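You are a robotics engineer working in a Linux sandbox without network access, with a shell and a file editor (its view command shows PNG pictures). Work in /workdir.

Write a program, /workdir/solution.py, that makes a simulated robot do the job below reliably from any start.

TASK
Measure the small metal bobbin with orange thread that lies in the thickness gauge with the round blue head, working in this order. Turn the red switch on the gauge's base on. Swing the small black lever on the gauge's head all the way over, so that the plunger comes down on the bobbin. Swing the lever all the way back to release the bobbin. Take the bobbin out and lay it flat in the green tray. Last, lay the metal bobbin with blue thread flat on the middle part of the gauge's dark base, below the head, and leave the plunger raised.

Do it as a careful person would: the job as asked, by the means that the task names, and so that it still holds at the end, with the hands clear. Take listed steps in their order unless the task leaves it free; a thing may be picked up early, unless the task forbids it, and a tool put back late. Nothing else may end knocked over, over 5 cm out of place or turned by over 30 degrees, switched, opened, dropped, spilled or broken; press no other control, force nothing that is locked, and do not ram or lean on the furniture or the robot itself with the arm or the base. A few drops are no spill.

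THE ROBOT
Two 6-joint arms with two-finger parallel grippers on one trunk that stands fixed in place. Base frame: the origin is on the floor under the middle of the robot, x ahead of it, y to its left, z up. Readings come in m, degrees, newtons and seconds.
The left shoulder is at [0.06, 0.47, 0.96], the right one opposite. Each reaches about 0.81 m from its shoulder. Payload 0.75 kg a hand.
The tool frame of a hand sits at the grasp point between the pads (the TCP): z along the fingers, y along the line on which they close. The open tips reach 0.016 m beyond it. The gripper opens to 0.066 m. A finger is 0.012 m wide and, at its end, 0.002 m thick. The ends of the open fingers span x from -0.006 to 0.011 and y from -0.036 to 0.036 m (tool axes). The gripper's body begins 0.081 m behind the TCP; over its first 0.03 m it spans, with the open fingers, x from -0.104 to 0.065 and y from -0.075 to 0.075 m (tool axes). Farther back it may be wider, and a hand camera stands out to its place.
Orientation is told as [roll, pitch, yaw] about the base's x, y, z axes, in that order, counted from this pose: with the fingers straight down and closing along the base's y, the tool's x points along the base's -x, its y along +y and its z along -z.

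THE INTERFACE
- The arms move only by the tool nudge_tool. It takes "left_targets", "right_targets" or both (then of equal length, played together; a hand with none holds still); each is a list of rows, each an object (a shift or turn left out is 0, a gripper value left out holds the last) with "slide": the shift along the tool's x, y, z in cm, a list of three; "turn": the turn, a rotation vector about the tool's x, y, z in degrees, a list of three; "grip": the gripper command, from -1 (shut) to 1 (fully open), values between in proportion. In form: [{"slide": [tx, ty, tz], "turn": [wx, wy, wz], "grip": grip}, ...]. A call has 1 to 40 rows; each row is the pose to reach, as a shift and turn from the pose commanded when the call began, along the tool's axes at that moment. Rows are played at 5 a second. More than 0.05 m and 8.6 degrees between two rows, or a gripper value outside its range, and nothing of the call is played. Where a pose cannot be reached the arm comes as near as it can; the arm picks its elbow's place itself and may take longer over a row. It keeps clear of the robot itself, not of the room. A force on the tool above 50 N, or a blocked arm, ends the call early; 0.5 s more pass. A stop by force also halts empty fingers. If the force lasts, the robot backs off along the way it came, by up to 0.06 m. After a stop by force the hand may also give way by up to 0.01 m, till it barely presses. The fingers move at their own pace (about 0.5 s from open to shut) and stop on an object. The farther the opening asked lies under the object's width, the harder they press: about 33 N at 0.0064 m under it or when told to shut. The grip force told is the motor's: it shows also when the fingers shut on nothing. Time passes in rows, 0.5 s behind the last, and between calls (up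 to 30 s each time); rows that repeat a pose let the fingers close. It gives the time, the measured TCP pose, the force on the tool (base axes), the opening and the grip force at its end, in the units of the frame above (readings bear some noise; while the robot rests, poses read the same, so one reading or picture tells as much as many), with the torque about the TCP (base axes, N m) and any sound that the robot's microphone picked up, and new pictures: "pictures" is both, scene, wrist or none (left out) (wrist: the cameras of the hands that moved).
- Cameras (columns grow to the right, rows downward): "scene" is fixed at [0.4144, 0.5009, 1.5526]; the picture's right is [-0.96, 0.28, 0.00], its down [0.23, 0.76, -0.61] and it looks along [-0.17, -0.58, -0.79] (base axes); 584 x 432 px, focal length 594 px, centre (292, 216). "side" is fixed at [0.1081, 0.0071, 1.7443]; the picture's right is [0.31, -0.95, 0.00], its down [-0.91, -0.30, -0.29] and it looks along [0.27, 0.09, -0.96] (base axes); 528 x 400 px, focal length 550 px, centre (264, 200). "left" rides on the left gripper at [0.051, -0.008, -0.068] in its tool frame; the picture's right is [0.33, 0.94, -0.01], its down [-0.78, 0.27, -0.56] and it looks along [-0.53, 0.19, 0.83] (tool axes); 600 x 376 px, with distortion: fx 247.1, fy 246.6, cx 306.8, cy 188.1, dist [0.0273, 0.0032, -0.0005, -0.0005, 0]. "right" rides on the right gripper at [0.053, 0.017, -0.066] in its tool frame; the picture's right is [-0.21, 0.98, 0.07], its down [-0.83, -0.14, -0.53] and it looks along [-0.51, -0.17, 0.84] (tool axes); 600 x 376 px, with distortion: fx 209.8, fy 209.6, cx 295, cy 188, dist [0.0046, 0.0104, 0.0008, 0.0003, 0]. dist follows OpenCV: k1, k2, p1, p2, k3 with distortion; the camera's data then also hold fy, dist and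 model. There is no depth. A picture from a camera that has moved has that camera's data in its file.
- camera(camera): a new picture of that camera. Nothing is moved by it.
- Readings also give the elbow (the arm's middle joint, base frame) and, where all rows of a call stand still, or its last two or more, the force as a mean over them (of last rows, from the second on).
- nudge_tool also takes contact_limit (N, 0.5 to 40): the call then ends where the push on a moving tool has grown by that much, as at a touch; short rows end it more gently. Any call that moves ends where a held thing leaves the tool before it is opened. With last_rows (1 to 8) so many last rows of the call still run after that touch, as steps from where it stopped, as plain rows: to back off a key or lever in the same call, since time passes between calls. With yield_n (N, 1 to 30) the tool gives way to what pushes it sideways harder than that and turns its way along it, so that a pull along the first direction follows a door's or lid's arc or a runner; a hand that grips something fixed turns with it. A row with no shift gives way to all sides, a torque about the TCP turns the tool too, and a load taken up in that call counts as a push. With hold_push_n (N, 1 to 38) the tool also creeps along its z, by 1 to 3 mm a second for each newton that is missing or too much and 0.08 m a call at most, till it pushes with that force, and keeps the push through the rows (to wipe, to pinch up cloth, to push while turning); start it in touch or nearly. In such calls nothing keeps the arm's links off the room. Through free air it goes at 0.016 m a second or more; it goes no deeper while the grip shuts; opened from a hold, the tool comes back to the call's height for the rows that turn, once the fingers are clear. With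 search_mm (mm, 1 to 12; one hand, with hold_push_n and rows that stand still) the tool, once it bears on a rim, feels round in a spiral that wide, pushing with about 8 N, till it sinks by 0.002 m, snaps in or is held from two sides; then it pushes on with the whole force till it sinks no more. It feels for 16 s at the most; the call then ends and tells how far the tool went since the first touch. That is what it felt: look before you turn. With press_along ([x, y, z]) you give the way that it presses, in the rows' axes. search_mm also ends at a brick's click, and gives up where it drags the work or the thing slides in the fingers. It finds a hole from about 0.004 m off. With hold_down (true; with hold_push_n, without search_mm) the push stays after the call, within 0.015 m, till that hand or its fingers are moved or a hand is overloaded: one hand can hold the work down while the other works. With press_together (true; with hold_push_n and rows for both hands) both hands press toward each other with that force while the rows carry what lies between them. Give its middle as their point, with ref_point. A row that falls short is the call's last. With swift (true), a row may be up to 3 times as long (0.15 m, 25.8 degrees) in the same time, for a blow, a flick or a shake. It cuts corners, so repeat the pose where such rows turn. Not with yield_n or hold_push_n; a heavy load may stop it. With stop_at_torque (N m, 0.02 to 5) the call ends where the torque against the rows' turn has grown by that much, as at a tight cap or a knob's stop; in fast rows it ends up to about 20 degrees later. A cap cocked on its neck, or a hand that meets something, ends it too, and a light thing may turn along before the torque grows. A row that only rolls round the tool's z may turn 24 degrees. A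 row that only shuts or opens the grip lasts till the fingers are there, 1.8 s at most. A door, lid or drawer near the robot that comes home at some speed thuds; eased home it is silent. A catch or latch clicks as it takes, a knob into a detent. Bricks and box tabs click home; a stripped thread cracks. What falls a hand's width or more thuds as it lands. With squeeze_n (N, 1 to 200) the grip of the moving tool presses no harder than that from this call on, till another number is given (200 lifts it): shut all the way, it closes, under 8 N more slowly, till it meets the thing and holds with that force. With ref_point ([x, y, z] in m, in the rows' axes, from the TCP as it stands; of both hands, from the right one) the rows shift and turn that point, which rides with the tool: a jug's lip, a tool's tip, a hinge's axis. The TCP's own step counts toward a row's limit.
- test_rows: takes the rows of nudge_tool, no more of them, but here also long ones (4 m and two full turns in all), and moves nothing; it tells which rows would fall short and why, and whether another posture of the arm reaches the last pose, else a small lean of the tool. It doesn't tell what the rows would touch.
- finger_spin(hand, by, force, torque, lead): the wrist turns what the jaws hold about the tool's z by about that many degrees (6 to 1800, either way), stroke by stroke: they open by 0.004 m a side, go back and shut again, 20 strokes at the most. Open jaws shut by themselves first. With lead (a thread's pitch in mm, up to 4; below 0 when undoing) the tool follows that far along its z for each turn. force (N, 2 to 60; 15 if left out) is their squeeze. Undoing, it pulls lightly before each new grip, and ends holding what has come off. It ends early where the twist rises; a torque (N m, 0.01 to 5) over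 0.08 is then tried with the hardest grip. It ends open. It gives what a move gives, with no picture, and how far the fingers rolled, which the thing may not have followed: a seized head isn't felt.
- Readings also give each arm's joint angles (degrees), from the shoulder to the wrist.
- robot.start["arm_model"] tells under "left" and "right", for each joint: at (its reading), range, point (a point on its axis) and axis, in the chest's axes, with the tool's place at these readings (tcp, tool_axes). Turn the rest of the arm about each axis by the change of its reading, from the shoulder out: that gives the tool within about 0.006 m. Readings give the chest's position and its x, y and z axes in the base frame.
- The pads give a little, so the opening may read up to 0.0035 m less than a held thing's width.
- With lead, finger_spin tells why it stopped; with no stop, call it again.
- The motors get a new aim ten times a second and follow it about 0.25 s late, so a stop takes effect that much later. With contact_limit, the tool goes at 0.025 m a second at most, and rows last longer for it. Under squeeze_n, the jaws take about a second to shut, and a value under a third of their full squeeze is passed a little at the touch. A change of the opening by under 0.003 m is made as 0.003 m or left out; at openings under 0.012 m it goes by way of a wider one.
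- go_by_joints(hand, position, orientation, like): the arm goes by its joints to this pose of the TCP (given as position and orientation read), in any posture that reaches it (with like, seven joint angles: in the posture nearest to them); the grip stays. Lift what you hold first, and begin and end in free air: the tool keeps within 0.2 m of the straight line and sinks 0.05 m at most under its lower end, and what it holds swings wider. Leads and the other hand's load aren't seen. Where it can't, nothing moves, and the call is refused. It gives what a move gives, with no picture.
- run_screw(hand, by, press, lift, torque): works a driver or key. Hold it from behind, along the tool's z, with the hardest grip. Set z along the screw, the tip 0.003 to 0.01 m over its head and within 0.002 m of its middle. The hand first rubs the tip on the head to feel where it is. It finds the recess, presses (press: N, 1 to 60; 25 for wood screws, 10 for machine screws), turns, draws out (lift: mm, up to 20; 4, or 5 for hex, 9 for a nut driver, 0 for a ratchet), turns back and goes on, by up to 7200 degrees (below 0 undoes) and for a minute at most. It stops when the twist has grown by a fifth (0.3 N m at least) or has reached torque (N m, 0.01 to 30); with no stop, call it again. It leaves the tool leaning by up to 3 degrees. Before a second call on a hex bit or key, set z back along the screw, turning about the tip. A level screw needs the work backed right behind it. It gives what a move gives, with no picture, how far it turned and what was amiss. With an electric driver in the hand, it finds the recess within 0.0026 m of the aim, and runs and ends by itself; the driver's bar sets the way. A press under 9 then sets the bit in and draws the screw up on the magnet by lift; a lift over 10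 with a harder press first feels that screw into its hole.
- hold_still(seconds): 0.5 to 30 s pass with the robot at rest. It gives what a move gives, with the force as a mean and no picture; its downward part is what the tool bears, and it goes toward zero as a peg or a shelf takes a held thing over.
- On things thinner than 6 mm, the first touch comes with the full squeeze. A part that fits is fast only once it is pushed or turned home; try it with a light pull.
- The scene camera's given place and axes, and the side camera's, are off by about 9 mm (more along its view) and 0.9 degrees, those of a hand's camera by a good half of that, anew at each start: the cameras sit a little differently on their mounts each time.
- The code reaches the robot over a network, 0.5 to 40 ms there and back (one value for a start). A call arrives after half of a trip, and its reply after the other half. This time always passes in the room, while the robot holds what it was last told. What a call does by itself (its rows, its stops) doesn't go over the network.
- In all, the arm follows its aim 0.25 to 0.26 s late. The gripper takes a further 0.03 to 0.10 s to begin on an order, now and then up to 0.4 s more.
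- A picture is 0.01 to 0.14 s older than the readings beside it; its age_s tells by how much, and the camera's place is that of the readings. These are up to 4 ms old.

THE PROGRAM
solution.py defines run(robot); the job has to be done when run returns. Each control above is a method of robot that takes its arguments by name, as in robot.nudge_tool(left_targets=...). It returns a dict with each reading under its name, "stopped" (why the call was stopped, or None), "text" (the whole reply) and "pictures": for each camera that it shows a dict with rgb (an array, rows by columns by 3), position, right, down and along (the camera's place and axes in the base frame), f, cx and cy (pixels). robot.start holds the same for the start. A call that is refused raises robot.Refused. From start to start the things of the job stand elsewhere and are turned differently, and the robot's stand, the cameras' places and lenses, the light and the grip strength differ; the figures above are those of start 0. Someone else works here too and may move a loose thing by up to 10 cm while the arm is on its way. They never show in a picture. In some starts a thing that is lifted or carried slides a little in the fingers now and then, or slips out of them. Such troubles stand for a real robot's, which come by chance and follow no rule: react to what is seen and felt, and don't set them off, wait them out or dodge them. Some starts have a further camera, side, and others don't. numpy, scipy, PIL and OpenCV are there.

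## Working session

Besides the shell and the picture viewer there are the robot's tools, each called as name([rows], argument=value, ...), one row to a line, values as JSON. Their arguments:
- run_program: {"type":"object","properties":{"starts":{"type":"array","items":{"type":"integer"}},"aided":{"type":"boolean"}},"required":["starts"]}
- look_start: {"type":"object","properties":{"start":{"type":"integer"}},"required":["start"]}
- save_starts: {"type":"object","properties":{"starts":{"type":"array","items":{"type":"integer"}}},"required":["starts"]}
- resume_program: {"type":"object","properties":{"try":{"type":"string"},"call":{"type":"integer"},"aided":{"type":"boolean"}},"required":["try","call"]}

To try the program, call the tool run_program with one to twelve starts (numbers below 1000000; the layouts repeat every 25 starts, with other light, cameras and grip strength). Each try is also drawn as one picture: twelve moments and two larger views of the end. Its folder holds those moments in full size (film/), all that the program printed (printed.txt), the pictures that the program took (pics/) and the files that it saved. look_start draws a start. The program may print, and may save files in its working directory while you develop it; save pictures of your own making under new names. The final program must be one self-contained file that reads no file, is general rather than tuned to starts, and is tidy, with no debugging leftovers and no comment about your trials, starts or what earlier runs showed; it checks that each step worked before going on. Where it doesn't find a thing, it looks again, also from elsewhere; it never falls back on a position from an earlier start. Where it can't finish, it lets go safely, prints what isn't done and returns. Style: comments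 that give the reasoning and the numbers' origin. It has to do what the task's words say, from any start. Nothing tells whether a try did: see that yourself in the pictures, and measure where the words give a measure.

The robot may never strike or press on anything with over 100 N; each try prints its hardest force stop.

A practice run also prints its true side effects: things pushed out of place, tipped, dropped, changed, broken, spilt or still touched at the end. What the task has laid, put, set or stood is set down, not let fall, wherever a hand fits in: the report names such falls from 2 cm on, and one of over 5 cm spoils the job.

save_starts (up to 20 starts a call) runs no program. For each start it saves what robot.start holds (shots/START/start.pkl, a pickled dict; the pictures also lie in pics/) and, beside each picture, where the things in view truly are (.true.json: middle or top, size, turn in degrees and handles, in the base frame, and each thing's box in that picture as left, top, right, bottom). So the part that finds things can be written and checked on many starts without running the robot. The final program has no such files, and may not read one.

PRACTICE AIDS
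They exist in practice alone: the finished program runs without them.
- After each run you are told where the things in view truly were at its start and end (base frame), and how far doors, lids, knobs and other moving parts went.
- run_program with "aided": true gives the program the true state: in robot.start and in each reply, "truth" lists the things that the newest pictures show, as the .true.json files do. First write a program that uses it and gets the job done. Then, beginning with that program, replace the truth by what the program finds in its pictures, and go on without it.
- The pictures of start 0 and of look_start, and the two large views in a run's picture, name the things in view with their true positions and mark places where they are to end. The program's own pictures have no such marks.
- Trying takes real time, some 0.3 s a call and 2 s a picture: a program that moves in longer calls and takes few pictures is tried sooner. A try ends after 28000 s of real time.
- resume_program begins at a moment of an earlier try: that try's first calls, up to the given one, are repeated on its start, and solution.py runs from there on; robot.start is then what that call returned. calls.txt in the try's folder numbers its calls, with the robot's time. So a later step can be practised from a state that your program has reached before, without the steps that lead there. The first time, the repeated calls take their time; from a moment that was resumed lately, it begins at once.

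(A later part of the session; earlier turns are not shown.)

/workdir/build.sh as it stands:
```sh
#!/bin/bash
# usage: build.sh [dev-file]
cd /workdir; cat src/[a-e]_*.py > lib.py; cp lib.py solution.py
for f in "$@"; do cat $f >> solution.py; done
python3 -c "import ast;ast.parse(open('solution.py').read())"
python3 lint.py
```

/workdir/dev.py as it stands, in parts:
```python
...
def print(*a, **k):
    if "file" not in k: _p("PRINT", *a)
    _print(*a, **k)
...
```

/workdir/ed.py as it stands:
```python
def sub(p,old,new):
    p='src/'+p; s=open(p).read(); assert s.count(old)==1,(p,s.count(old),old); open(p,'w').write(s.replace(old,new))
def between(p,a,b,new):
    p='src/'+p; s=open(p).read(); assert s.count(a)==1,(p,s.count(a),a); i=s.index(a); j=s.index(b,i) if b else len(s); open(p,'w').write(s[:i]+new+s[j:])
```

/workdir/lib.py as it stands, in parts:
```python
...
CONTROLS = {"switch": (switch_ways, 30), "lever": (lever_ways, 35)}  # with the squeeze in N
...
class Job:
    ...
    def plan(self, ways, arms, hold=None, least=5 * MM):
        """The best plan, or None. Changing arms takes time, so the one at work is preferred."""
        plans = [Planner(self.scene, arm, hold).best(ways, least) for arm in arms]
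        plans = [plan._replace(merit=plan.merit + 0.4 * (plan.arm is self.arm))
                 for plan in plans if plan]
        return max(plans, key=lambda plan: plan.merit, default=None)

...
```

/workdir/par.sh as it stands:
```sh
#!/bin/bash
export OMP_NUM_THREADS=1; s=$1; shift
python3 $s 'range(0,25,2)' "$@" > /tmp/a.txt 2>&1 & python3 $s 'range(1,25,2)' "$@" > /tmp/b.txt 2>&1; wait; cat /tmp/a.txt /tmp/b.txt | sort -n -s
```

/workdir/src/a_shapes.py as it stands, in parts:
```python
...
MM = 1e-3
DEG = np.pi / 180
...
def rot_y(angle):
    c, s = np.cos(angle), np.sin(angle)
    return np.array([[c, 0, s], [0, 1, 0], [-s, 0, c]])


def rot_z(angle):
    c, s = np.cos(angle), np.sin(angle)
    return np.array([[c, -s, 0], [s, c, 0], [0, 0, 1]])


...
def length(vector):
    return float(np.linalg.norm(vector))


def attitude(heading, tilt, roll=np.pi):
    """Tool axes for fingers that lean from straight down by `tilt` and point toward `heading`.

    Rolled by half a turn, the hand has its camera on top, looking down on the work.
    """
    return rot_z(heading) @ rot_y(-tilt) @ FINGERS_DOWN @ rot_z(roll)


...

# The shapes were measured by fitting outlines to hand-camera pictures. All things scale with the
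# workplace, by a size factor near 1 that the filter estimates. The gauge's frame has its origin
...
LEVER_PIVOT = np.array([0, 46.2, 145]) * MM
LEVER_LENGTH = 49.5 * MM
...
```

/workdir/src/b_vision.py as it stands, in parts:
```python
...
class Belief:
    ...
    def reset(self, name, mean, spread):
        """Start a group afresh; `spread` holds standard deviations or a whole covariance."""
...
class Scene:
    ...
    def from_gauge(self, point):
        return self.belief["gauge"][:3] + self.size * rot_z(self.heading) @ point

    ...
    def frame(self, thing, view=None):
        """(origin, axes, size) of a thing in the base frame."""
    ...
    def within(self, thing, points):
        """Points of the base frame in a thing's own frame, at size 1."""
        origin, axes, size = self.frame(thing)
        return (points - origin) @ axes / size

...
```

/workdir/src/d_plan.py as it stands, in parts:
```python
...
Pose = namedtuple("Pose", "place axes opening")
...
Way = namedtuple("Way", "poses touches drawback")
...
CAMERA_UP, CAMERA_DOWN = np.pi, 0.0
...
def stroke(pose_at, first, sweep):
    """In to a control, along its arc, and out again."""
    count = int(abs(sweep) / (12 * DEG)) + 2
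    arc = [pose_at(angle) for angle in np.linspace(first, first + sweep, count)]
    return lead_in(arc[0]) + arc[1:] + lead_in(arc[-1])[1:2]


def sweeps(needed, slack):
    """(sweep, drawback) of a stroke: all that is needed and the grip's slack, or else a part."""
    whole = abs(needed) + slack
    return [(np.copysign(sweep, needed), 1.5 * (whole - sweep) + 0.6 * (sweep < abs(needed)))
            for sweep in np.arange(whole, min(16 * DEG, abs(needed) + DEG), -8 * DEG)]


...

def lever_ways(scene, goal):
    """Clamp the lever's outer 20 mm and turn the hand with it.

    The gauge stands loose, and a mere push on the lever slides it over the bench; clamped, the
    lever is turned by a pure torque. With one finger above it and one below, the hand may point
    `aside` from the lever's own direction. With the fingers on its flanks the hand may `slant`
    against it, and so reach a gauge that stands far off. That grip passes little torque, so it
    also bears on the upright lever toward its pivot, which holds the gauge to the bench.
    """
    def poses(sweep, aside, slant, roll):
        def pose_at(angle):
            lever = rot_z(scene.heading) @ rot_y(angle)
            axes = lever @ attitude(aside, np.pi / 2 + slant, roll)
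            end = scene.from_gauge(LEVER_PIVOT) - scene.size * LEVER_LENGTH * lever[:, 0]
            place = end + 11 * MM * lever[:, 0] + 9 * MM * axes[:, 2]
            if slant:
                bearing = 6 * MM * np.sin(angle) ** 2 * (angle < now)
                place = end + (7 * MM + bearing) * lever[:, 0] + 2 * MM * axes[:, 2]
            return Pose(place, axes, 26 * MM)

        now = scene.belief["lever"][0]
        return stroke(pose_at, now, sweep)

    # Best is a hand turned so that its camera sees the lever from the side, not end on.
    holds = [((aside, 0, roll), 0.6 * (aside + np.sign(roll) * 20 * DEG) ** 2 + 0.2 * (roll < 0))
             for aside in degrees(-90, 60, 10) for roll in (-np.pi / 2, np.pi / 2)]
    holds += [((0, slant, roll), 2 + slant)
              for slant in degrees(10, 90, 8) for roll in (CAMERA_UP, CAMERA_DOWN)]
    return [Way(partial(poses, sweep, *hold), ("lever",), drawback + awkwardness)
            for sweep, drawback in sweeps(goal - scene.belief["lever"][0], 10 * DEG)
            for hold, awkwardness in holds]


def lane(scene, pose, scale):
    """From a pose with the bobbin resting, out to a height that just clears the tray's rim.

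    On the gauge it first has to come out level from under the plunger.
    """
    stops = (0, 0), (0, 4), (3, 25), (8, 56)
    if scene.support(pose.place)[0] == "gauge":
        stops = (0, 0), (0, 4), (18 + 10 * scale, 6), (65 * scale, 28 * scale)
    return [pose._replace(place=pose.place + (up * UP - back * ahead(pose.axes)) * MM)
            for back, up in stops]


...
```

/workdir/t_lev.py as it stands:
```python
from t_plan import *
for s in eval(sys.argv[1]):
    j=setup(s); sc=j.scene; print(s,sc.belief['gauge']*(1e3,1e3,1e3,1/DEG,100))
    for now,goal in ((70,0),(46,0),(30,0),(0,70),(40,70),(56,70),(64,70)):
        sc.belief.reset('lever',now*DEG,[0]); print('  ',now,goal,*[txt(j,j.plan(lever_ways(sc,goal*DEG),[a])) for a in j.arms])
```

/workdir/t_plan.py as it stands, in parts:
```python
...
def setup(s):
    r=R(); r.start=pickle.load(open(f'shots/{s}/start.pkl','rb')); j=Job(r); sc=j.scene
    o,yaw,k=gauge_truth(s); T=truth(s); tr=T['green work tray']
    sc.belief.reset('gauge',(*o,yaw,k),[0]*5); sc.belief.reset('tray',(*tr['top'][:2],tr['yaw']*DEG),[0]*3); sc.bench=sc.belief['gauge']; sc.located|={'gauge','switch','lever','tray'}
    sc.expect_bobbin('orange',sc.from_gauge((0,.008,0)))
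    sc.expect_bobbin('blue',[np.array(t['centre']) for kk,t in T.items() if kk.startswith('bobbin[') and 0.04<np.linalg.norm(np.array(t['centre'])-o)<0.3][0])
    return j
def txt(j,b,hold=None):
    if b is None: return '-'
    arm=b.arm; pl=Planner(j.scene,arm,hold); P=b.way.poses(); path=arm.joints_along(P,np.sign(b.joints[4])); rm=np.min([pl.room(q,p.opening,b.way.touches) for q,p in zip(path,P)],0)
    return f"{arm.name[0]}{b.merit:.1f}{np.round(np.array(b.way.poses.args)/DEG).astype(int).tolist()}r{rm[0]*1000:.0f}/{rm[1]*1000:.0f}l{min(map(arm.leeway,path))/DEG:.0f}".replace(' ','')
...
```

```bash
cd /workdir && export OMP_NUM_THREADS=1 && ./par.sh t_plan.py L 2>&1 | tail -30; python3 t_lev.py '[10,11]'; grep -hE "PLAN.*lever|TURN" runs/01[23]_start1[01]/dev.txt | cut -c1-230
```

```text
0 l3.5[-80,-60,0,90]r10/44l22 r2.8[-72,20,0,-90]r11/9l19 l3.8[80,-20,0,90]r10/18l32 r3.4[72,20,0,-90]r12/18l18 0
1 - r3.6[-80,20,0,-90]r14/37l36 l1.9[56,-70,0,90]r12/79l14 r3.5[80,20,0,-90]r14/38l38 0
2 l3.9[-80,-10,0,90]r10/19l21 r3.4[-80,30,0,-90]r12/29l17 l3.6[80,-20,0,90]r10/29l24 r3.1[72,30,0,-90]r12/28l22 0
3 l-2.3[-24,0,66,0]r4/60l5 r3.6[-80,30,0,-90]r12/28l11 l1.7[32,-20,0,90]r10/67l11 r3.6[80,30,0,-90]r12/28l16 0
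4 l3.3[-72,-60,0,90]r10/21l20 r3.0[-72,40,0,-90]r11/19l23 l3.4[80,-60,0,90]r10/27l14 r0.6[32,60,0,90]r5/26l28 0
5 l3.9[-80,-20,0,90]r12/66l41 r3.6[-80,30,0,-90]r14/31l31 l3.8[80,-20,0,90]r12/67l32 r3.5[80,30,0,-90]r13/30l15 0
6 l3.5[-80,-20,0,90]r12/68l8 - l3.4[80,-60,0,90]r12/77l40 r1.7[32,20,0,-90]r14/56l19 0
7 l3.5[-80,-60,0,90]r10/33l21 r3.2[-72,20,0,-90]r11/14l17 l3.4[80,-60,0,90]r10/31l23 r3.1[80,30,0,-90]r12/11l23 0
8 l3.5[-80,-20,0,90]r10/56l10 - l3.4[80,-60,0,90]r11/77l27 r2.0[40,20,0,-90]r12/56l16 0
9 l3.9[-80,-10,0,90]r10/18l21 r3.3[-80,30,0,-90]r12/30l17 l3.6[80,-20,0,90]r10/28l26 r3.1[72,30,0,-90]r12/28l21 0
10 l-1.0[-40,0,58,0]r5/27l13 - l2.7[64,-30,0,90]r10/66l20 - 1
11 - r-0.8[-24,0,10,0]r8/69l8 - r2.5[56,-30,0,90]r12/65l30 1
12 - r3.4[-80,40,0,-90]r12/20l20 - r3.2[72,40,0,-90]r12/19l15 0
13 l3.3[-80,-70,0,90]r10/21l33 r2.4[-64,10,0,-90]r11/14l35 l3.3[80,-70,0,90]r10/38l33 - 1
14 l3.4[-80,-60,0,90]r12/73l25 r2.1[-80,60,0,90]r4/21l12 l3.3[80,-70,0,90]r12/79l15 r2.0[48,30,0,-90]r14/38l13 0
15 l3.5[-80,-40,0,90]r12/63l27 r3.6[-80,0,0,90]r12/51l12 l3.4[80,-40,0,90]r12/66l13 r3.6[80,20,0,-90]r14/38l41 0
16 l3.6[-80,-20,0,90]r11/65l19 - l3.5[72,-20,0,90]r10/68l19 - 0
17 l3.9[-80,-20,0,90]r12/68l42 r0.3[-24,50,0,90]r9/33l8 l3.8[80,-20,0,90]r12/67l39 r1.9[48,40,0,-90]r13/20l22 0
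18 l3.7[-72,-10,0,90]r10/19l38 r2.9[-72,40,0,-90]r11/21l11 l3.7[80,0,0,90]r11/16l37 r2.4[72,40,0,-90]r12/24l6 0
19 l3.3[-80,-60,0,90]r10/19l26 r3.0[-72,20,0,-90]r11/11l31 l3.3[80,-60,0,90]r10/24l30 r2.9[80,60,0,-90]r7/15l21 0
20 l3.2[-80,-70,0,90]r12/77l36 r2.3[-80,60,0,90]r5/21l21 l3.3[80,-70,0,90]r12/77l28 r2.3[56,20,0,-90]r14/38l17 0
21 l3.3[-80,-60,0,90]r12/77l38 r2.2[-80,60,0,90]r5/21l16 l3.4[80,-60,0,90]r12/77l27 r2.0[72,60,0,90]r5/22l13 0
22 - r3.6[-80,-30,0,90]r11/64l12 - r3.7[80,-30,0,90]r11/61l22 0
23 l3.7[-80,-20,0,90]r9/23l25 r3.4[-80,30,0,-90]r11/27l16 l3.8[80,-10,0,90]r9/29l22 r3.1[72,30,0,-90]r11/29l19 0
24 l3.7[-80,-20,0,90]r9/21l24 r3.3[-80,30,0,-90]r11/27l14 l3.8[80,-10,0,90]r9/23l23 r2.8[72,30,0,-90]r11/23l9 0
10 [711. 477. 791.   6.  96.]
   70 0 l-1.0[-40,0,58,0]r5/27l13 -
   46 0 l3.7[-56,-30,0,90]r11/62l24 -
   30 0 l3.7[-40,-30,0,90]r10/62l24 -
   0 70 l2.7[64,-30,0,90]r10/66l20 -
   40 70 l2.7[24,-20,0,90]r12/67l19 -
   56 70 l1.5[16,0,10,0]r9/72l26 -
   64 70 l1.6[16,0,18,0]r9/69l22 -
11 [ 694. -504.  877.    6.  106.]
   70 0 - r-0.8[-24,0,10,0]r8/69l8
   46 0 - r3.7[-56,-30,0,90]r13/66l39
   30 0 - r3.7[-40,-30,0,90]r12/71l39
   0 70 - r2.5[56,-30,0,90]r12/65l30
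   40 70 - r2.4[24,-20,0,90]r14/69l7
   56 70 - r1.3[16,0,18,0]r11/71l27
   64 70 - r1.4[16,0,26,0]r11/71l24
[40] TURN 4:5 7:8 10:12 14:15 17:19 21:25 24:28 27:32 31:35 34:39 38:42 41:46 45:49 48:53 52:61 55:64 59:67 62:73 ([72.9, 70.0], ([0.0, 0.0, 0.0], 0.0))
[61] TURN 4:76 7:80 10:84 14:87* 17:90* ([90.0, 70.0], ([0.0, 0.0, 0.0], 0.0))
[65] PLAN left lever_ways -1.0 [-40.   0.  58.   0.] q [ -3.  16. 117.   5. -31.  -8.]
[89] TURN 3:67 7:63 10:60 13:57 16:54 20:51 23:48 27:44 30:41 33:38 37:34 40:31 ([90.0, 31.2], ([0.0, 1.0, 0.0], 0.0))
[93] PLAN left lever_ways 4.1 [-42.4 -20.    0.   90. ] q [ -17.   14.  103. -103.  -30.    4.]
[112] TURN 3:28 7:25 10:21 14:17 17:14 21:10 24:7 28:3* 31:-0* ([90.0, -0.0], ([0.0, 1.0, 0.0], 0.0))
[116] PLAN left lever_ways 3.2 [ 64. -20.   0.  90.] q [-19.  30. 120. -37. -65. -77.]
[145] TURN 4:3 7:6 10:9 14:12 18:16 22:20 25:24 28:27 32:31 35:34 39:38 43:42 46:45 50:49 53:52 57:56 60:60 64:63 ([90.0, 63.0], ([-1.0, 1.0, 0.0], 0.0))
[33] TURN 4:4 7:7 11:11 15:15 19:19 23:23 27:27 30:30 34:34 38:38 42:42 46:46 ([46.2, 70.0], ([0.0, 0.0, 0.0], 0.0))
[54] TURN 3:80 7:82 10:85 13:88* 16:90* ([90.0, 70.0], ([0.0, 1.0, 0.0], 0.0))
[58] PLAN right lever_ways -0.6 [-24.   0.  10.   0.] q [-2. 32. 31.  7. 88. -1.]
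[81] TURN 4:69 9:68 12:68 15:68 19:68 23:68 25:68 ([90.0, 67.5], ([-8.0, 1.0, 0.0], 1.0))
[85] PLAN right lever_ways 0.0 [-18.9   0.   10.    0. ] q [-2. 20. 55.  8. 72. -3.]
[102] TURN 4:68 8:68 12:68 16:68 20:68 ([90.0, 67.8], ([-16.0, 1.0, 0.0], 2.0))
[106] PLAN right lever_ways 0.0 [-21.2   0.   10.    0. ] q [-3. 21. 51.  9. 76. -4.]
[121] TURN 4:68 8:68 11:68 15:68 19:68 22:68 ([90.0, 67.7], ([-25.0, 1.0, 0.0], 3.0))
[125] PLAN right lever_ways 4.1 [-71.4 -30.    0.   90. ] q [ 15.  24.  52. 150. -81. -71.]
[154] TURN 4:66 8:62 12:58 16:53 20:49 24:44 27:41 32:36 36:32 40:29 44:24 48:20 52:16 55:12 60:8 64:4 68:0* 71:-0* ([90.0, -0.0], ([-25.0, 1.0, 0.0], 3.0))
[158] PLAN right lever_ways 3.3 [ 64. -30.   0.  90.] q [ 19.   9. 127.  55. -58.  62.]
[184] TURN 3:2 7:3 10:6 14:10 17:14 21:19 25:23 28:27 32:31 35:34 39:38 43:42 46:45 50:49 53:52 57:57 60:60 64:64 ([90.0, 64.0], ([-25.0, 2.0, 0.0], 3.0))
[32] TURN 4:4 7:7 11:12 15:15 19:19 22:23 26:27 30:31 34:35 38:38 42:42 46:46 ([46.1, 70.0], ([0.0, 0.0, 0.0], 0.0))
[62] TURN 4:50 8:54 11:57 15:61 19:65 22:68 26:72 30:75 34:79 37:82 41:86 45:90* ([89.9, 70.0], ([0.0, 0.0, 0.0], 0.0))
[69] PLAN right lever_ways -0.6 [-24.   0.  18.   0.] q [-2. 18. 56.  9. 68. -3.]
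[89] TURN 4:69 7:68 11:68 14:68 17:68 21:67 25:67 ([90.0, 67.1], ([-9.0, 0.0, 0.0], 2.0))
[93] PLAN right lever_ways -0.0 [-21.1   0.   10.    0. ] q [-3. 22. 48.  9. 78. -3.]
[112] TURN 4:68 8:68 12:67 15:67 19:67 23:66 ([90.0, 66.4], ([-17.0, 0.0, 0.0], 3.0))
[116] PLAN right lever_ways 3.6 [-76.7 -30.    0.   90. ] q [ 14.  36.  29. 152. -94. -81.]
[121] PLAN right lever_ways -0.1 [-21.8   0.   10.    0. ] q [-3. 21. 48. 10. 80. -6.]
[142] TURN 4:68 8:67 12:67 16:66 20:65 23:64 ([90.0, 64.0], ([-25.0, 0.0, 0.0], 4.0))
[146] PLAN right lever_ways 4.2 [-73.2 -30.    0.   90. ] q [ 14.  24.  50. 151. -82. -75.]
[180] TURN 4:66 7:63 11:59 14:56 17:52 21:48 24:44 28:41 31:37 35:34 38:30 42:27 45:23 49:19 52:16 56:12 59:8 63:5 66:2* 69:-0* ([90.0, -0.0], ([-25.0, 0.0, 0.0], 4.0))
[187] PLAN right lever_ways 3.2 [ 64. -30.   0.  90.] q [ 17.   8. 128.  51. -56.  64.]
[214] TURN 4:2 7:3 10:6 14:9 18:13 21:19 25:23 28:27 32:31 36:34 39:38 43:41 46:45 50:48 53:52 57:56 61:60 64:64 ([90.0, 63.5], ([-25.0, 1.0, 0.0], 4.0))
```

save_starts(starts=[60,61,85,86,110,111,135,136,63,88,54,79])

```text
shots/60: start.pkl, pics/000_scene.true.json, pics/000_right.true.json, pics/000_left.true.json, pics/000_side.true.json
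shots/61: start.pkl, pics/000_scene.true.json, pics/000_right.true.json, pics/000_left.true.json, pics/000_side.true.json
shots/85: start.pkl, pics/000_scene.true.json, pics/000_right.true.json, pics/000_left.true.json, pics/000_side.true.json
shots/86: start.pkl, pics/000_scene.true.json, pics/000_right.true.json, pics/000_left.true.json, pics/000_side.true.json
shots/110: start.pkl, pics/000_scene.true.json, pics/000_right.true.json, pics/000_left.true.json, pics/000_side.true.json
shots/111: start.pkl, pics/000_scene.true.json, pics/000_right.true.json, pics/000_left.true.json, pics/000_side.true.json
shots/135: start.pkl, pics/000_scene.true.json, pics/000_right.true.json, pics/000_left.true.json, pics/000_side.true.json
shots/136: start.pkl, pics/000_scene.true.json, pics/000_right.true.json, pics/000_left.true.json, pics/000_side.true.json
shots/63: start.pkl, pics/000_scene.true.json, pics/000_right.true.json, pics/000_left.true.json, pics/000_side.true.json
shots/88: start.pkl, pics/000_scene.true.json, pics/000_right.true.json, pics/000_left.true.json, pics/000_side.true.json
shots/54: start.pkl, pics/000_scene.true.json, pics/000_right.true.json, pics/000_left.true.json, pics/000_side.true.json
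shots/79: start.pkl, pics/000_scene.true.json, pics/000_right.true.json, pics/000_left.true.json, pics/000_side.true.json
```

```bash
cd /workdir && export OMP_NUM_THREADS=1 && python3 - <<'EOF'
from t_plan import *
for s in (10,35,60,85,110,135,11,36,61,86,111,136,13,38,63,88,4,29,54,79):
    try:
        j=setup(s); sc=j.scene; print(s,sc.belief['gauge']*(1e3,1e3,1e3,1/DEG,100), sc.within('gauge',sc.frame('blue')[0])*1000, sc.within('gauge',sc.frame('tray')[0])*1000, list(j.robot.start['pictures']))
    except Exception as e: print(s,repr(e))
EOF
```

```text
10 [711. 477. 791.   6.  96.] [-49. 139. -25.] [ -37. -234.  -30.] ['scene', 'right', 'left', 'side']
35 [711. 477. 791.   6.  96.] [-49. 139. -25.] [ -37. -234.  -30.] ['scene', 'right', 'left', 'side']
60 [711. 477. 791.   6.  96.] [-49. 139. -25.] [ -37. -234.  -30.] ['scene', 'right', 'left', 'side']
85 [711. 477. 791.   6.  96.] [-49. 139. -25.] [ -37. -234.  -30.] ['scene', 'right', 'left', 'side']
110 [711. 477. 791.   6.  96.] [-49. 139. -25.] [ -37. -234.  -30.] ['scene', 'right', 'left', 'side']
135 [711. 477. 791.   6.  96.] [-49. 139. -25.] [ -37. -234.  -30.] ['scene', 'right', 'left', 'side']
11 [ 694. -504.  877.    6.  106.] [-73. 159. -25.] [  -3. -195.  -30.] ['scene', 'right', 'left', 'side']
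36 [ 694. -504.  877.    6.  106.] [-73. 159. -25.] [  -3. -195.  -30.] ['scene', 'right', 'left', 'side']
61 [ 694. -504.  877.    6.  106.] [-73. 159. -25.] [  -3. -195.  -30.] ['scene', 'right', 'left', 'side']
86 [ 694. -504.  877.    6.  106.] [-73. 159. -25.] [  -3. -195.  -30.] ['scene', 'right', 'left', 'side']
111 [ 694. -504.  877.    6.  106.] [-73. 159. -25.] [  -3. -195.  -30.] ['scene', 'right', 'left', 'side']
136 [ 694. -504.  877.    6.  106.] [-73. 159. -25.] [  -3. -195.  -30.] ['scene', 'right', 'left', 'side']
13 [334. -86. 782.  -4.  94.] [-44. 154. -25.] [ -16. -171.  -30.] ['scene', 'right', 'left', 'side']
38 [334. -86. 782.  -4.  94.] [-44. 154. -25.] [ -16. -171.  -30.] ['scene', 'right', 'left', 'side']
63 [334. -86. 782.  -4.  94.] [-44. 154. -25.] [ -16. -171.  -30.] ['scene', 'right', 'left', 'side']
88 [334. -86. 782.  -4.  94.] [-44. 154. -25.] [ -16. -171.  -30.] ['scene', 'right', 'left', 'side']
4 [365.  62. 771.  -1.  94.] [-129.   75.  -25.] [  17. -264.  -30.] ['scene', 'right', 'left', 'side']
29 [365.  62. 771.  -1.  94.] [-129.   75.  -25.] [  17. -264.  -30.] ['scene', 'right', 'left', 'side']
54 [365.  62. 771.  -1.  94.] [-129.   75.  -25.] [  17. -264.  -30.] ['scene', 'right', 'left', 'side']
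79 [365.  62. 771.  -1.  94.] [-129.   75.  -25.] [  17. -264.  -30.] ['scene', 'right', 'left', 'side']
```

```bash
cd /workdir && export OMP_NUM_THREADS=1 && python3 - <<'EOF'
from t_plan import *
for s in range(25):
    j=setup(s); sc=j.scene; g=sc.belief['gauge']; print(s,g*(1e3,1e3,1e3,1/DEG,100), 'd',round(min(length((g[:3]-a.shoulder)[:2]) for a in j.arms)*1000), sc.within('gauge',sc.frame('blue')[0])[:2]*1000, sc.within('gauge',sc.frame('tray')[0])[:2]*1000, round((sc.belief['tray'][2]-g[3])/DEG), len(j.robot.start['pictures']))
a=j.arms[0]; print(a.upper,a.fore,a.hand,a.shoulder*1000,a.limits/DEG)
EOF
```

```text
0 [441.  31. 764.   5.  93.] d 581 [-106.  165.] [  41. -223.] -4 4
1 [ 472. -211.  859.   -5.  103.] d 487 [-66. 167.] [ -29. -317.] 71 4
2 [507.  -5. 773.  -3.  94.] d 644 [-94. 199.] [ -30. -179.] -75 4
3 [ 511. -157.  773.  -50.   93.] d 549 [-84. 111.] [ -20. -201.] 76 4
4 [365.  62. 771.  -1.  94.] d 510 [-129.   75.] [  17. -264.] 174 4
5 [417.  -5. 864.   4. 105.] d 586 [-106.   85.] [  11. -193.] -18 4
6 [554.  33. 866.   4. 105.] d 659 [-123.  137.] [ -60. -238.] 104 4
7 [409.  22. 768.  -4.  93.] d 568 [-82.  91.] [ -22. -271.] -36 4
8 [584.  12. 799.   3.  97.] d 696 [-131.  145.] [ -18. -285.] -77 4
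9 [506.  -1. 774.  -2.  93.] d 647 [-109.  135.] [ -74. -291.] -133 4
10 [711. 477. 791.   6.  96.] d 651 [-49. 139.] [ -37. -234.] 5 4
11 [ 694. -504.  877.    6.  106.] d 635 [-73. 159.] [  -3. -195.] -128 4
12 [ 697. -401.  788.   -5.   94.] d 641 [-12. 154.] [   5. -240.] -94 4
13 [334. -86. 782.  -4.  94.] d 472 [-44. 154.] [ -16. -171.] 89 4
14 [576. -12. 856.  -4. 103.] d 690 [-64. 203.] [  12. -310.] -86 4
15 [ 396. -156.  852.   -1.  103.] d 460 [ -9. 187.] [  -8. -195.] -134 4
16 [643. 405. 809.  -5.  98.] d 587 [-56. 150.] [   3. -214.] 2 4
17 [425.  86. 894.   1. 107.] d 530 [-69. 151.] [ -49. -305.] 25 4
18 [425. 113. 772.   1.  94.] d 510 [-103.   96.] [   3. -312.] -175 4
19 [ 386. -105.  765.   -7.   93.] d 489 [-56.  91.] [  21. -270.] -159 4
20 [522. -63. 895.  -1. 107.] d 616 [-38.  87.] [ -47. -209.] -159 4
21 [548.  -9. 882.   0. 106.] d 671 [-53. 201.] [ -17. -299.] -178 4
22 [ 530. -532.  801.    1.   97.] d 474 [-12. 207.] [ -23. -256.] 159 4
23 [494.  15. 775.  -1.  92.] d 629 [-31. 205.] [ -73. -243.] -161 4
24 [505.  24. 769.   2.  92.] d 630 [-116.  150.] [  24. -280.] -178 4
0.30588966965231107 0.2999634311045265 0.19971534743228922 [ 60. 470. 960.] [[-175. -104.    2. -175. -105. -175.]
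 [ 175.   70.  178.  175.  126.  175.]]
```

```bash
cd /workdir && export OMP_NUM_THREADS=1 && python3 - <<'EOF'
from ed import *
between('d_plan.py','def lever_ways(','def lane(','''def lever_ways(scene, goal):
    """Clamp the lever's outer 20 mm and turn the hand with it.

    The gauge stands loose, and a mere push on the lever slides it over the bench; clamped, the
    lever is turned by a pure torque. With one finger above it and one below, the hand may point
    `aside` from the lever's own direction. Over a gauge that stands far off, the hand cannot get
    as steep as the raised lever. Then it starts with a `lead`, so that the squeeze itself draws
    the lever out of its detent, and it takes the lever home by its flanks, at a `slant`.
    """
    def poses(sweep, lead, aside, slant, roll):
        def pose_at(angle):
            lever = rot_z(scene.heading) @ rot_y(angle)
            axes = lever @ attitude(aside, np.pi / 2 + slant, roll)
            end = scene.from_gauge(LEVER_PIVOT) - scene.size * LEVER_LENGTH * lever[:, 0]
            along, beyond = (7 * MM, 2 * MM) if slant else (11 * MM, 9 * MM)
            return Pose(end + along * lever[:, 0] + beyond * axes[:, 2], axes,
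                        26 * MM + 2 * LEVER_LENGTH * abs(lead))

        return stroke(pose_at, scene.belief["lever"][0] + lead, sweep)

    needed = goal - scene.belief["lever"][0]
    # Best is a hand turned so that its camera sees the lever from the side, not end on.
    holds = [((lead, aside, 0, roll),
              0.6 * (aside + np.sign(roll) * 20 * DEG) ** 2 + 0.2 * (roll < 0) + 5 * abs(lead))
             for aside in degrees(-90, 60, 10) for roll in (-np.pi / 2, np.pi / 2)
             for lead in -degrees(0, 24, 6) if not lead or lead > needed / 2]
    holds += [((0, 0, slant, roll), 3 + slant)
              for slant in degrees(10, 90, 8) for roll in (CAMERA_UP, CAMERA_DOWN)]
    return [Way(partial(poses, sweep, *hold), ("lever",), drawback + awkwardness)
            for hold, awkwardness in holds for sweep, drawback in sweeps(needed - hold[0], 10 * DEG)]


''')
sub('d_plan.py','abs(needed) + DEG), -8 * DEG)','abs(needed) + DEG), -4 * DEG)')
EOF
./build.sh dev.py
cat > t_lev.py <<'EOF'
from t_plan import *
for s,dx,dz in eval(sys.argv[1]):
    j=setup(s); sc=j.scene; sc.belief.mean[sc.belief.index['gauge'][[0,2]]]+=(dx*MM,dz*MM); sc.belief.mean[sc.belief.index['tray'][0]]+=dx*MM; sc.bench=sc.belief['gauge']; sc.located-={'blue','orange'}; out=[]
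    for now,goal in ((70,0),(0,70)):
      for _ in range(4):
        sc.belief.reset('lever',now*DEG,[0]); p=j.plan(lever_ways(sc,goal*DEG),j.arms); out.append(f'{now:.0f}:'+txt(j,p))
        if not p: break
        now+=sum(p.way.poses.args[:2])/DEG
        if now<5 or now>64: break
    print(s,sc.belief['gauge']*(1e3,1e3,1e3,1/DEG,100),*out)
EOF
python3 t_lev.py '[(10,0,0),(10,30,0),(10,50,0),(11,0,0),(11,0,20),(11,25,20),(11,50,20),(11,70,20),(12,0,0),(6,0,0),(14,0,0),(14,40,30)]'
```

```text
unused [] long [783, 799, 1359, 1541, 1575, 1852]
10 [711. 477. 791.   6.  96.] 70:l3.1[-74,-6,-30,0,90]r11/63l20 0:l2.7[64,0,-30,0,90]r10/66l20 64:l0.6[12,0,0,10,0]r9/70l13
10 [741. 477. 791.   6.  96.] 70:l2.6[-68,-12,-30,0,90]r13/63l15 0:l2.5[60,0,-20,0,90]r10/68l15 60:l0.4[16,0,0,18,0]r8/72l14
10 [761. 477. 791.   6.  96.] 70:l2.1[-62,-18,-30,0,90]r13/63l17 0:l2.4[52,0,-30,0,90]r10/64l17 52:l-0.1[20,0,0,18,0]r8/70l13
11 [ 694. -504.  877.    6.  106.] 70:r2.6[-68,-12,-30,0,90]r16/66l24 0:r2.6[60,0,-30,0,90]r13/69l21 60:r0.5[16,0,0,18,0]r10/71l16
11 [ 694. -504.  897.    6.  106.] 70:r2.6[-68,-12,-30,0,90]r16/66l17 0:r2.6[60,0,-30,0,90]r13/69l13 60:r0.4[20,0,0,26,0]r10/71l17
11 [ 719. -504.  897.    6.  106.] 70:r2.1[-62,-18,-30,0,90]r16/66l21 0:r2.4[52,0,-30,0,90]r12/66l21 52:r-0.1[24,0,0,26,0]r10/72l14
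11 [ 744. -504.  897.    6.  106.] 70:r1.5[-56,-24,-30,0,90]r16/66l21 0:r2.3[48,0,-30,0,90]r13/69l16 48:r-0.6[16,0,0,18,0]r11/75l16 64:r0.1[8,0,0,26,0]r11/71l10
11 [ 764. -504.  897.    6.  106.] 70:r1.1[-52,-24,-20,0,90]r17/67l12 0:r2.2[44,0,-30,0,90]r12/66l13 44:r-0.9[16,0,0,18,0]r10/75l15 60:r-0.2[12,0,0,34,0]r10/71l19
12 [ 697. -401.  788.   -5.   94.] 70:r3.4[-80,0,40,0,-90]r12/20l20 0:r3.2[72,0,40,0,-90]r12/19l15
6 [554.  33. 866.   4. 105.] 70:l3.5[-80,0,-20,0,90]r12/68l8 0:l3.4[80,0,-60,0,90]r12/77l40
14 [576. -12. 856.  -4. 103.] 70:l3.4[-80,0,-60,0,90]r12/77l25 0:l3.4[76,0,-60,0,90]r12/77l15
14 [616. -12. 886.  -4. 103.] 70:l2.3[-68,-12,-60,0,90]r14/77l14 0:l2.2[56,0,-60,0,90]r12/77l18 56:l-0.2[20,0,0,50,180]r9/72l15
```

```bash
cd /workdir && cat > dev_far.py <<'EOF'
_lw = lever_ways
def _far(scene, goal):
    now = scene.belief["lever"][0]
    return [w for w in _lw(scene, goal) if w.poses.args[3] or max(now + w.poses.args[1], now + w.poses.args[1] + w.poses.args[0]) < 48.5 * DEG]
CONTROLS["lever"] = _far, 35
Job.spot_bobbin = Job.move_bobbin = lambda *a: None
EOF
./build.sh dev.py dev_far.py
```

```text
unused [] long [783, 799, 1359, 1541, 1575, 1852]
```

run_program(starts=[11,35,36,61,86], aided=true)

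```text
start 11: the program ran to its end; ended at 333 s after 162 calls; force stops 0; side effects: none; picture: runs/015_start11/film.png
truly, at the start (base frame, m): thickness gauge power switch middle [0.672, -0.549, 0.89], turned to 0.0 degrees (shut 0.0, open 90.0); thickness gauge lift lever middle [0.683, -0.458, 1.047], turned to 70.0 degrees (shut 0.0, open 70.0); bobbin middle [0.693, -0.496, 0.882], turned -174.0 degrees; green work tray top [0.712, -0.71, 0.85], turned -122.0 degrees; bobbin middle [0.6, -0.345, 0.851], turned 36.0 degrees; thickness gauge anvil top [0.693, -0.496, 0.877], turned -84.0 degrees
truly, at the end (base frame, m): thickness gauge power switch middle [0.673, -0.549, 0.89], turned to 90.0 degrees (shut 0.0, open 90.0); thickness gauge lift lever middle [0.684, -0.458, 1.047], turned to 70.0 degrees (shut 0.0, open 70.0); bobbin middle [0.694, -0.496, 0.882], turned -174.0 degrees; green work tray top [0.712, -0.71, 0.85], turned -122.0 degrees; bobbin middle [0.6, -0.345, 0.851], turned 36.0 degrees; thickness gauge anvil top [0.694, -0.496, 0.877], turned -84.0 degrees
truly, parts that move: thickness gauge power switch turns from 0 (shut) to 90 (open) degrees: 0 at the start, 0 to 90 on the way, 90 at the end; thickness gauge lift lever turns from 0 (shut) to 70 (open) degrees: 70 at the start, -0 to 70 on the way, 70 at the end; thickness gauge plunger slides from 0 (shut) to 22 (open) mm: 20.9 at the start, 9 to 20.9 on the way, 20.7 at the end; multimeter range dial turns from 0 (shut) to 120 (open) degrees: 0 at the start, 0 to 0 on the way, 0 at the end; fuses drawer slides from 0 (shut) to 346 (open) mm: 0 at the start, 0 to 0 on the way, 0 at the end
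Starting the step over: things do not stand where the move was planned for.
Starting the step over: things do not stand where the move was planned for.
Starting the step over: things do not stand where the move was planned for.
Starting the step over: things do not stand where the move was planned for.
Starting the step over: things do not stand where the move was planned for.
Done.

start 35: the program ran to its end; ended at 296 s after 162 calls; force stops 0; side effects: none; picture: runs/015_start35/film.png
truly, at the start (base frame, m): thickness gauge power switch middle [0.691, 0.437, 0.803], turned to 0.0 degrees (shut 0.0, open 90.0); thickness gauge lift lever middle [0.7, 0.519, 0.946], turned to 70.0 degrees (shut 0.0, open 70.0); bobbin middle [0.71, 0.485, 0.796], turned -174.0 degrees; green work tray top [0.699, 0.251, 0.767], turned 11.0 degrees; bobbin middle [0.65, 0.605, 0.767], turned 65.0 degrees; thickness gauge anvil top [0.71, 0.485, 0.791], turned -84.0 degrees
truly, at the end (base frame, m): thickness gauge power switch middle [0.693, 0.44, 0.803], turned to 90.0 degrees (shut 0.0, open 90.0); thickness gauge lift lever middle [0.704, 0.523, 0.946], turned to 70.0 degrees (shut 0.0, open 70.0); bobbin middle [0.713, 0.488, 0.796], turned -175.0 degrees; green work tray top [0.699, 0.251, 0.767], turned 11.0 degrees; bobbin middle [0.65, 0.605, 0.767], turned 65.0 degrees; thickness gauge anvil top [0.713, 0.488, 0.791], turned -85.0 degrees
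truly, parts that move: thickness gauge power switch turns from 0 (shut) to 90 (open) degrees: 0 at the start, 0 to 90 on the way, 90 at the end; thickness gauge lift lever turns from 0 (shut) to 70 (open) degrees: 70 at the start, -0 to 70 on the way, 70 at the end; thickness gauge plunger slides from 0 (shut) to 20 (open) mm: 18.9 at the start, 8.1 to 18.9 on the way, 18.7 at the end; needles drawer slides from 0 (shut) to 313 (open) mm: 0 at the start, 0 to 0 on the way, 0 at the end; multimeter range dial turns from 0 (shut) to 120 (open) degrees: 0 at the start, 0 to 0 on the way, 0 at the end; fuses drawer slides from 0 (shut) to 313 (open) mm: 0 at the start, 0 to 0 on the way, 0 at the end; snap press lever turns from 0 (shut) to 55 (open) degrees: -0 at the start, -0 to -0 on the way, -0 at the end; snap press ram slides from 0 (shut) to 29 (open) mm: -0 at the start, -0 to -0 on the way, -0 at the end
Starting the step over: things do not stand where the move was planned for.
Done.

start 36: the program ran to its end; ended at 291 s after 157 calls; force stops 0; side effects: none; picture: runs/015_start36/film.png
truly, at the start (base frame, m): thickness gauge power switch middle [0.672, -0.549, 0.89], turned to 0.0 degrees (shut 0.0, open 90.0); thickness gauge lift lever middle [0.683, -0.458, 1.047], turned to 70.0 degrees (shut 0.0, open 70.0); bobbin middle [0.693, -0.496, 0.882], turned -174.0 degrees; green work tray top [0.712, -0.71, 0.85], turned -122.0 degrees; bobbin middle [0.6, -0.345, 0.851], turned 36.0 degrees; thickness gauge anvil top [0.693, -0.496, 0.877], turned -84.0 degrees
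truly, at the end (base frame, m): thickness gauge power switch middle [0.677, -0.548, 0.89], turned to 89.7 degrees (shut 0.0, open 90.0); thickness gauge lift lever middle [0.688, -0.457, 1.047], turned to 70.0 degrees (shut 0.0, open 70.0); bobbin middle [0.698, -0.495, 0.882], turned -174.0 degrees; green work tray top [0.712, -0.71, 0.85], turned -122.0 degrees; bobbin middle [0.6, -0.345, 0.851], turned 36.0 degrees; thickness gauge anvil top [0.698, -0.495, 0.877], turned -84.0 degrees
truly, parts that move: thickness gauge power switch turns from 0 (shut) to 90 (open) degrees: 0 at the start, 0 to 89.7 on the way, 89.7 at the end; thickness gauge lift lever turns from 0 (shut) to 70 (open) degrees: 70 at the start, -0 to 70 on the way, 70 at the end; thickness gauge plunger slides from 0 (shut) to 22 (open) mm: 20.9 at the start, 9 to 20.9 on the way, 20.6 at the end; needles drawer slides from 0 (shut) to 346 (open) mm: 0 at the start, 0 to 0 on the way, 0 at the end; multimeter range dial turns from 0 (shut) to 120 (open) degrees: 0 at the start, 0 to 0 on the way, 0 at the end; fuses drawer slides from 0 (shut) to 346 (open) mm: 0 at the start, 0 to 0 on the way, 0 at the end; snap press ram slides from 0 (shut) to 32 (open) mm: -0 at the start, -0 to -0 on the way, -0 at the end
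Starting the step over: things do not stand where the move was planned for.
Done.

start 61: the program ran to its end; ended at 306 s after 165 calls; force stops 0; side effects: none; picture: runs/015_start61/film.png
truly, at the start (base frame, m): thickness gauge power switch middle [0.672, -0.549, 0.89], turned to 0.0 degrees (shut 0.0, open 90.0); thickness gauge lift lever middle [0.683, -0.458, 1.047], turned to 70.0 degrees (shut 0.0, open 70.0); bobbin middle [0.693, -0.496, 0.882], turned -174.0 degrees; green work tray top [0.712, -0.71, 0.85], turned -122.0 degrees; bobbin middle [0.6, -0.345, 0.851], turned 36.0 degrees; thickness gauge anvil top [0.693, -0.496, 0.877], turned -84.0 degrees
truly, at the end (base frame, m): thickness gauge power switch middle [0.672, -0.549, 0.89], turned to 89.8 degrees (shut 0.0, open 90.0); thickness gauge lift lever middle [0.683, -0.457, 1.047], turned to 70.0 degrees (shut 0.0, open 70.0); bobbin middle [0.693, -0.495, 0.882], turned -174.0 degrees; green work tray top [0.712, -0.71, 0.85], turned -122.0 degrees; bobbin middle [0.6, -0.345, 0.851], turned 36.0 degrees; thickness gauge anvil top [0.693, -0.495, 0.877], turned -84.0 degrees
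truly, parts that move: thickness gauge power switch turns from 0 (shut) to 90 (open) degrees: 0 at the start, 0 to 89.8 on the way, 89.8 at the end; thickness gauge lift lever turns from 0 (shut) to 70 (open) degrees: 70 at the start, -0 to 70 on the way, 70 at the end; thickness gauge plunger slides from 0 (shut) to 22 (open) mm: 20.9 at the start, 9 to 20.9 on the way, 20.8 at the end; needles drawer slides from 0 (shut) to 346 (open) mm: 0 at the start, 0 to 0 on the way, 0 at the end; multimeter range dial turns from 0 (shut) to 120 (open) degrees: 0 at the start, 0 to 0 on the way, 0 at the end; fuses drawer slides from 0 (shut) to 346 (open) mm: 0 at the start, 0 to 0 on the way, 0 at the end; snap press ram slides from 0 (shut) to 32 (open) mm: -0 at the start, -0 to -0 on the way, -0 at the end
Starting the step over: things do not stand where the move was planned for.
Done.

start 86: the program ran to its end; ended at 292 s after 151 calls; force stops 0; side effects: none; picture: runs/015_start86/film.png
truly, at the start (base frame, m): thickness gauge power switch middle [0.672, -0.549, 0.89], turned to 0.0 degrees (shut 0.0, open 90.0); thickness gauge lift lever middle [0.683, -0.458, 1.047], turned to 70.0 degrees (shut 0.0, open 70.0); bobbin middle [0.693, -0.496, 0.882], turned -174.0 degrees; green work tray top [0.712, -0.71, 0.85], turned -122.0 degrees; bobbin middle [0.6, -0.345, 0.851], turned 36.0 degrees; thickness gauge anvil top [0.693, -0.496, 0.877], turned -84.0 degrees
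truly, at the end (base frame, m): thickness gauge power switch middle [0.68, -0.544, 0.89], turned to 90.0 degrees (shut 0.0, open 90.0); thickness gauge lift lever middle [0.69, -0.453, 1.047], turned to 68.5 degrees (shut 0.0, open 70.0); bobbin middle [0.7, -0.49, 0.882], turned -174.0 degrees; green work tray top [0.712, -0.71, 0.85], turned -122.0 degrees; bobbin middle [0.6, -0.345, 0.851], turned 36.0 degrees; thickness gauge anvil top [0.7, -0.491, 0.877], turned -84.0 degrees
truly, parts that move: thickness gauge power switch turns from 0 (shut) to 90 (open) degrees: 0 at the start, 0 to 90 on the way, 90 at the end; thickness gauge lift lever turns from 0 (shut) to 70 (open) degrees: 70 at the start, -0 to 70 on the way, 68.5 at the end; thickness gauge plunger slides from 0 (shut) to 22 (open) mm: 20.9 at the start, 9 to 20.9 on the way, 20.3 at the end; needles drawer slides from 0 (shut) to 346 (open) mm: 0 at the start, 0 to 0 on the way, 0 at the end; multimeter range dial turns from 0 (shut) to 120 (open) degrees: 0 at the start, 0 to 0 on the way, 0 at the end; fuses drawer slides from 0 (shut) to 346 (open) mm: 0 at the start, 0 to 0 on the way, 0 at the end
Starting the step over: things do not stand where the move was planned for.
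Starting the step over: things do not stand where the move was planned for.
Done.
```

```bash
cd /workdir && for s in 11 35 36 61 86; do echo == $s; grep -hE "PLAN.*lever|TURN.*\[(8[89]|90)|PRINT" runs/015_start$s/dev.txt | cut -c1-200; done
```

```text
== 11
[62] TURN 4:50 8:54 12:58 16:62 20:66 24:70 28:74 32:77 35:81 39:85 43:89* 47:90* ([90.0, 70.0], ([0.0, 0.0, 0.0], 0.0))
[66] PLAN right lever_ways 2.0 [-56. -24. -30.   0.  90.] q [ 16.  15.  74. 140. -60. -50.]
[92] TURN 4:44 7:40 11:36 15:32 18:29 22:25 26:20 30:17 33:12 37:8 41:5 44:1* 48:-0* ([90.0, -0.0], ([1.0, 0.0, 0.0], 0.0))
[96] PLAN right lever_ways 2.9 [ 48.  -0. -30.   0.  90.] q [ 19.  14. 119.  59. -58.  58.]
[116] TURN 4:2 8:3 12:6 16:11 20:17 24:22 28:27 32:31 36:35 40:39 44:43 48:47 ([90.0, 47.1], ([1.0, 0.0, 0.0], 0.0))
[120] PLAN right lever_ways 0.3 [29.4  0.   0.  18.   0. ] q [ -4.  -1. 101.  27.  21. -22.]
[124] PRINT Starting the step over: things do not stand where the move was planned for.
[124] PLAN right lever_ways -0.4 [30.6  0.   0.  66.   0. ] q [ -5.  26. 124.  -5. -85.  10.]
[128] PRINT Starting the step over: things do not stand where the move was planned for.
[128] PLAN right lever_ways -0.3 [29.4  0.   0.  18.   0. ] q [ -4.  -1. 102.  27.  21. -21.]
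[132] PRINT Starting the step over: things do not stand where the move was planned for.
[132] PLAN right lever_ways -1.1 [ 31.8   0.    0.   66.  180. ] q [  -5.   29.  123.   -4.  -87. -171.]
[137] PRINT Starting the step over: things do not stand where the move was planned for.
[137] PLAN right lever_ways -0.6 [ 24.7   0.    0.   18.  180. ] q [  -4.   -1.  102. -153.  -20.  -22.]
[140] PRINT Starting the step over: things do not stand where the move was planned for.
[140] PLAN right lever_ways -1.1 [29.9  0.   0.  74.   0. ] q [ -4.  33. 120.  -4. -94.   9.]
[155] TURN 4:51 8:54 12:58 16:63 20:68* 24:70* ([90.0, 70.0], ([1.0, 0.0, 0.0], 0.0))
[162] PRINT Done.
== 35
[67] TURN 4:71 7:75 11:78 15:82 18:86 22:90* ([89.8, 70.0], ([0.0, 0.0, 0.0], 0.0))
[74] PLAN left lever_ways 2.0 [-56. -24. -20.   0.  90.] q [ -16.   18.   86. -138.  -43.   45.]
[101] TURN 5:59 8:52 12:44 15:41 19:35 22:30 26:25 30:18 33:13 37:9 41:5 44:2* 48:-0* ([89.9, -0.0], ([2.0, 2.0, 0.0], 0.0))
[105] PLAN left lever_ways 2.9 [ 48.  -0. -20.   0.  90.] q [-20.  30. 119. -38. -65. -76.]
[129] TURN 4:1 8:2 12:4 16:8 20:12 24:16 28:20 32:30 36:34 40:38 44:42 48:47 ([89.9, 46.8], ([2.0, 2.0, 0.0], -1.0))
[133] PLAN left lever_ways 0.3 [24.8  0.   0.  10.   0. ] q [ -4.  10. 100.  -2.  17.  -1.]
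[137] PRINT Starting the step over: things do not stand where the move was planned for.
[137] PLAN left lever_ways -0.1 [29.4  0.   0.  66.   0. ] q [ -4.  41. 119.   1. -89.  -5.]
[155] TURN 4:50 8:54 12:58 16:62 20:66 24:70* 28:70* ([90.0, 70.0], ([3.0, 3.0, 0.0], -1.0))
[162] PRINT Done.
== 36
[58] TURN 4:60 7:63 11:67 15:71 19:75 23:79 26:82 30:86 34:90* ([89.6, 70.0], ([1.0, -1.0, 0.0], 1.0))
[62] PLAN right lever_ways 2.2 [-56. -24. -30.   0.  90.] q [ 16.  15.  74. 140. -60. -51.]
[86] TURN 5:64 8:61 12:58 15:55 20:49 23:45 27:30 30:26 34:13 37:9 41:5 45:2* 48:-0* ([89.7, -0.0], ([3.0, 0.0, 0.0], 0.0))
[93] PLAN right lever_ways 2.8 [ 48.  -0. -30.   0.  90.] q [ 18.  14. 119.  58. -57.  59.]
[119] TURN 4:1 8:1 12:3 16:5 20:9 24:13 28:18 32:26 36:32 40:36 44:40 48:45 ([89.7, 44.9], ([3.0, 0.0, 0.0], 1.0))
[123] PLAN right lever_ways 0.2 [27.3  0.   0.  18.   0. ] q [ -5.  -2. 104.  36.  19. -31.]
[127] PRINT Starting the step over: things do not stand where the move was planned for.
[127] PLAN right lever_ways -0.4 [32.9  0.   0.  66.   0. ] q [ -5.  29. 123.  -6. -88.  10.]
[150] TURN 4:48 7:51 11:55 15:59 18:62 22:66 26:70* 29:70* ([89.7, 70.0], ([5.0, 1.0, 0.0], 0.0))
[157] PRINT Done.
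== 61
[82] PLAN right lever_ways 2.1 [-56. -24. -30.   0.  90.] q [ 16.  15.  74. 141. -60. -51.]
[103] TURN 4:44 8:40 11:36 15:32 19:28 23:24 26:21 30:17 34:13 37:10 41:6 45:2* 49:-0* ([89.3, -0.0], ([0.0, 0.0, 0.0], 0.0))
[107] PLAN right lever_ways 2.9 [ 48.  -0. -30.   0.  90.] q [ 19.  14. 119.  59. -57.  58.]
[128] TURN 4:4 8:8 12:12 16:16 20:20 24:24 28:27 32:32 36:36 40:40 44:44 48:48 ([89.7, 47.6], ([0.0, 0.0, 0.0], 0.0))
[132] PLAN right lever_ways 0.3 [24.9  0.   0.  18.   0. ] q [ -4.  -1. 101.  26.  22. -20.]
[136] PRINT Starting the step over: things do not stand where the move was planned for.
[136] PLAN right lever_ways -0.4 [30.3  0.   0.  74.   0. ] q [ -4.  34. 120.  -4. -95.   9.]
[158] TURN 3:51 7:54 10:57 14:61 17:64 20:68* 23:70* ([89.8, 70.0], ([0.0, 1.0, 0.0], 0.0))
[165] PRINT Done.
== 86
[55] TURN 4:75 8:79 11:83 15:86 19:90* 22:90* ([90.0, 70.0], ([1.0, -1.0, 0.0], 0.0))
[59] PLAN right lever_ways 2.1 [-56. -24. -30.   0.  90.] q [ 16.  15.  74. 140. -61. -50.]
[80] TURN 5:67 8:67 12:67 16:64 20:62 24:59 27:56 31:52 33:13 37:9 41:5 44:2* 48:-0* ([90.0, -0.0], ([3.0, 4.0, 0.0], 1.0))
[87] PLAN right lever_ways 2.8 [ 48.  -0. -30.   0.  90.] q [ 18.  14. 120.  57. -57.  59.]
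[110] TURN 3:0 7:1 10:1 14:3 18:3 22:4 27:7 30:21 34:29 38:33 42:39 46:42 48:44 ([90.0, 44.2], ([4.0, 5.0, 0.0], 1.0))
[114] PLAN right lever_ways 0.2 [28.2  0.   0.  18.   0. ] q [ -5.  -2. 105.  40.  17. -35.]
[118] PRINT Starting the step over: things do not stand where the move was planned for.
[118] PLAN right lever_ways -0.4 [33.5  0.   0.  66.   0. ] q [ -5.  30. 122.  -5. -89.  10.]
[122] PRINT Starting the step over: things do not stand where the move was planned for.
[122] PLAN right lever_ways -0.5 [24.5  0.   0.  10.   0. ] q [ -4.   1.  95.  21.  30. -15.]
[145] TURN 4:44 7:44 11:46 14:49 17:52 20:55 23:62 25:64 ([90.0, 63.6], ([7.0, 5.0, 0.0], 0.0))
[151] PRINT Done.
```

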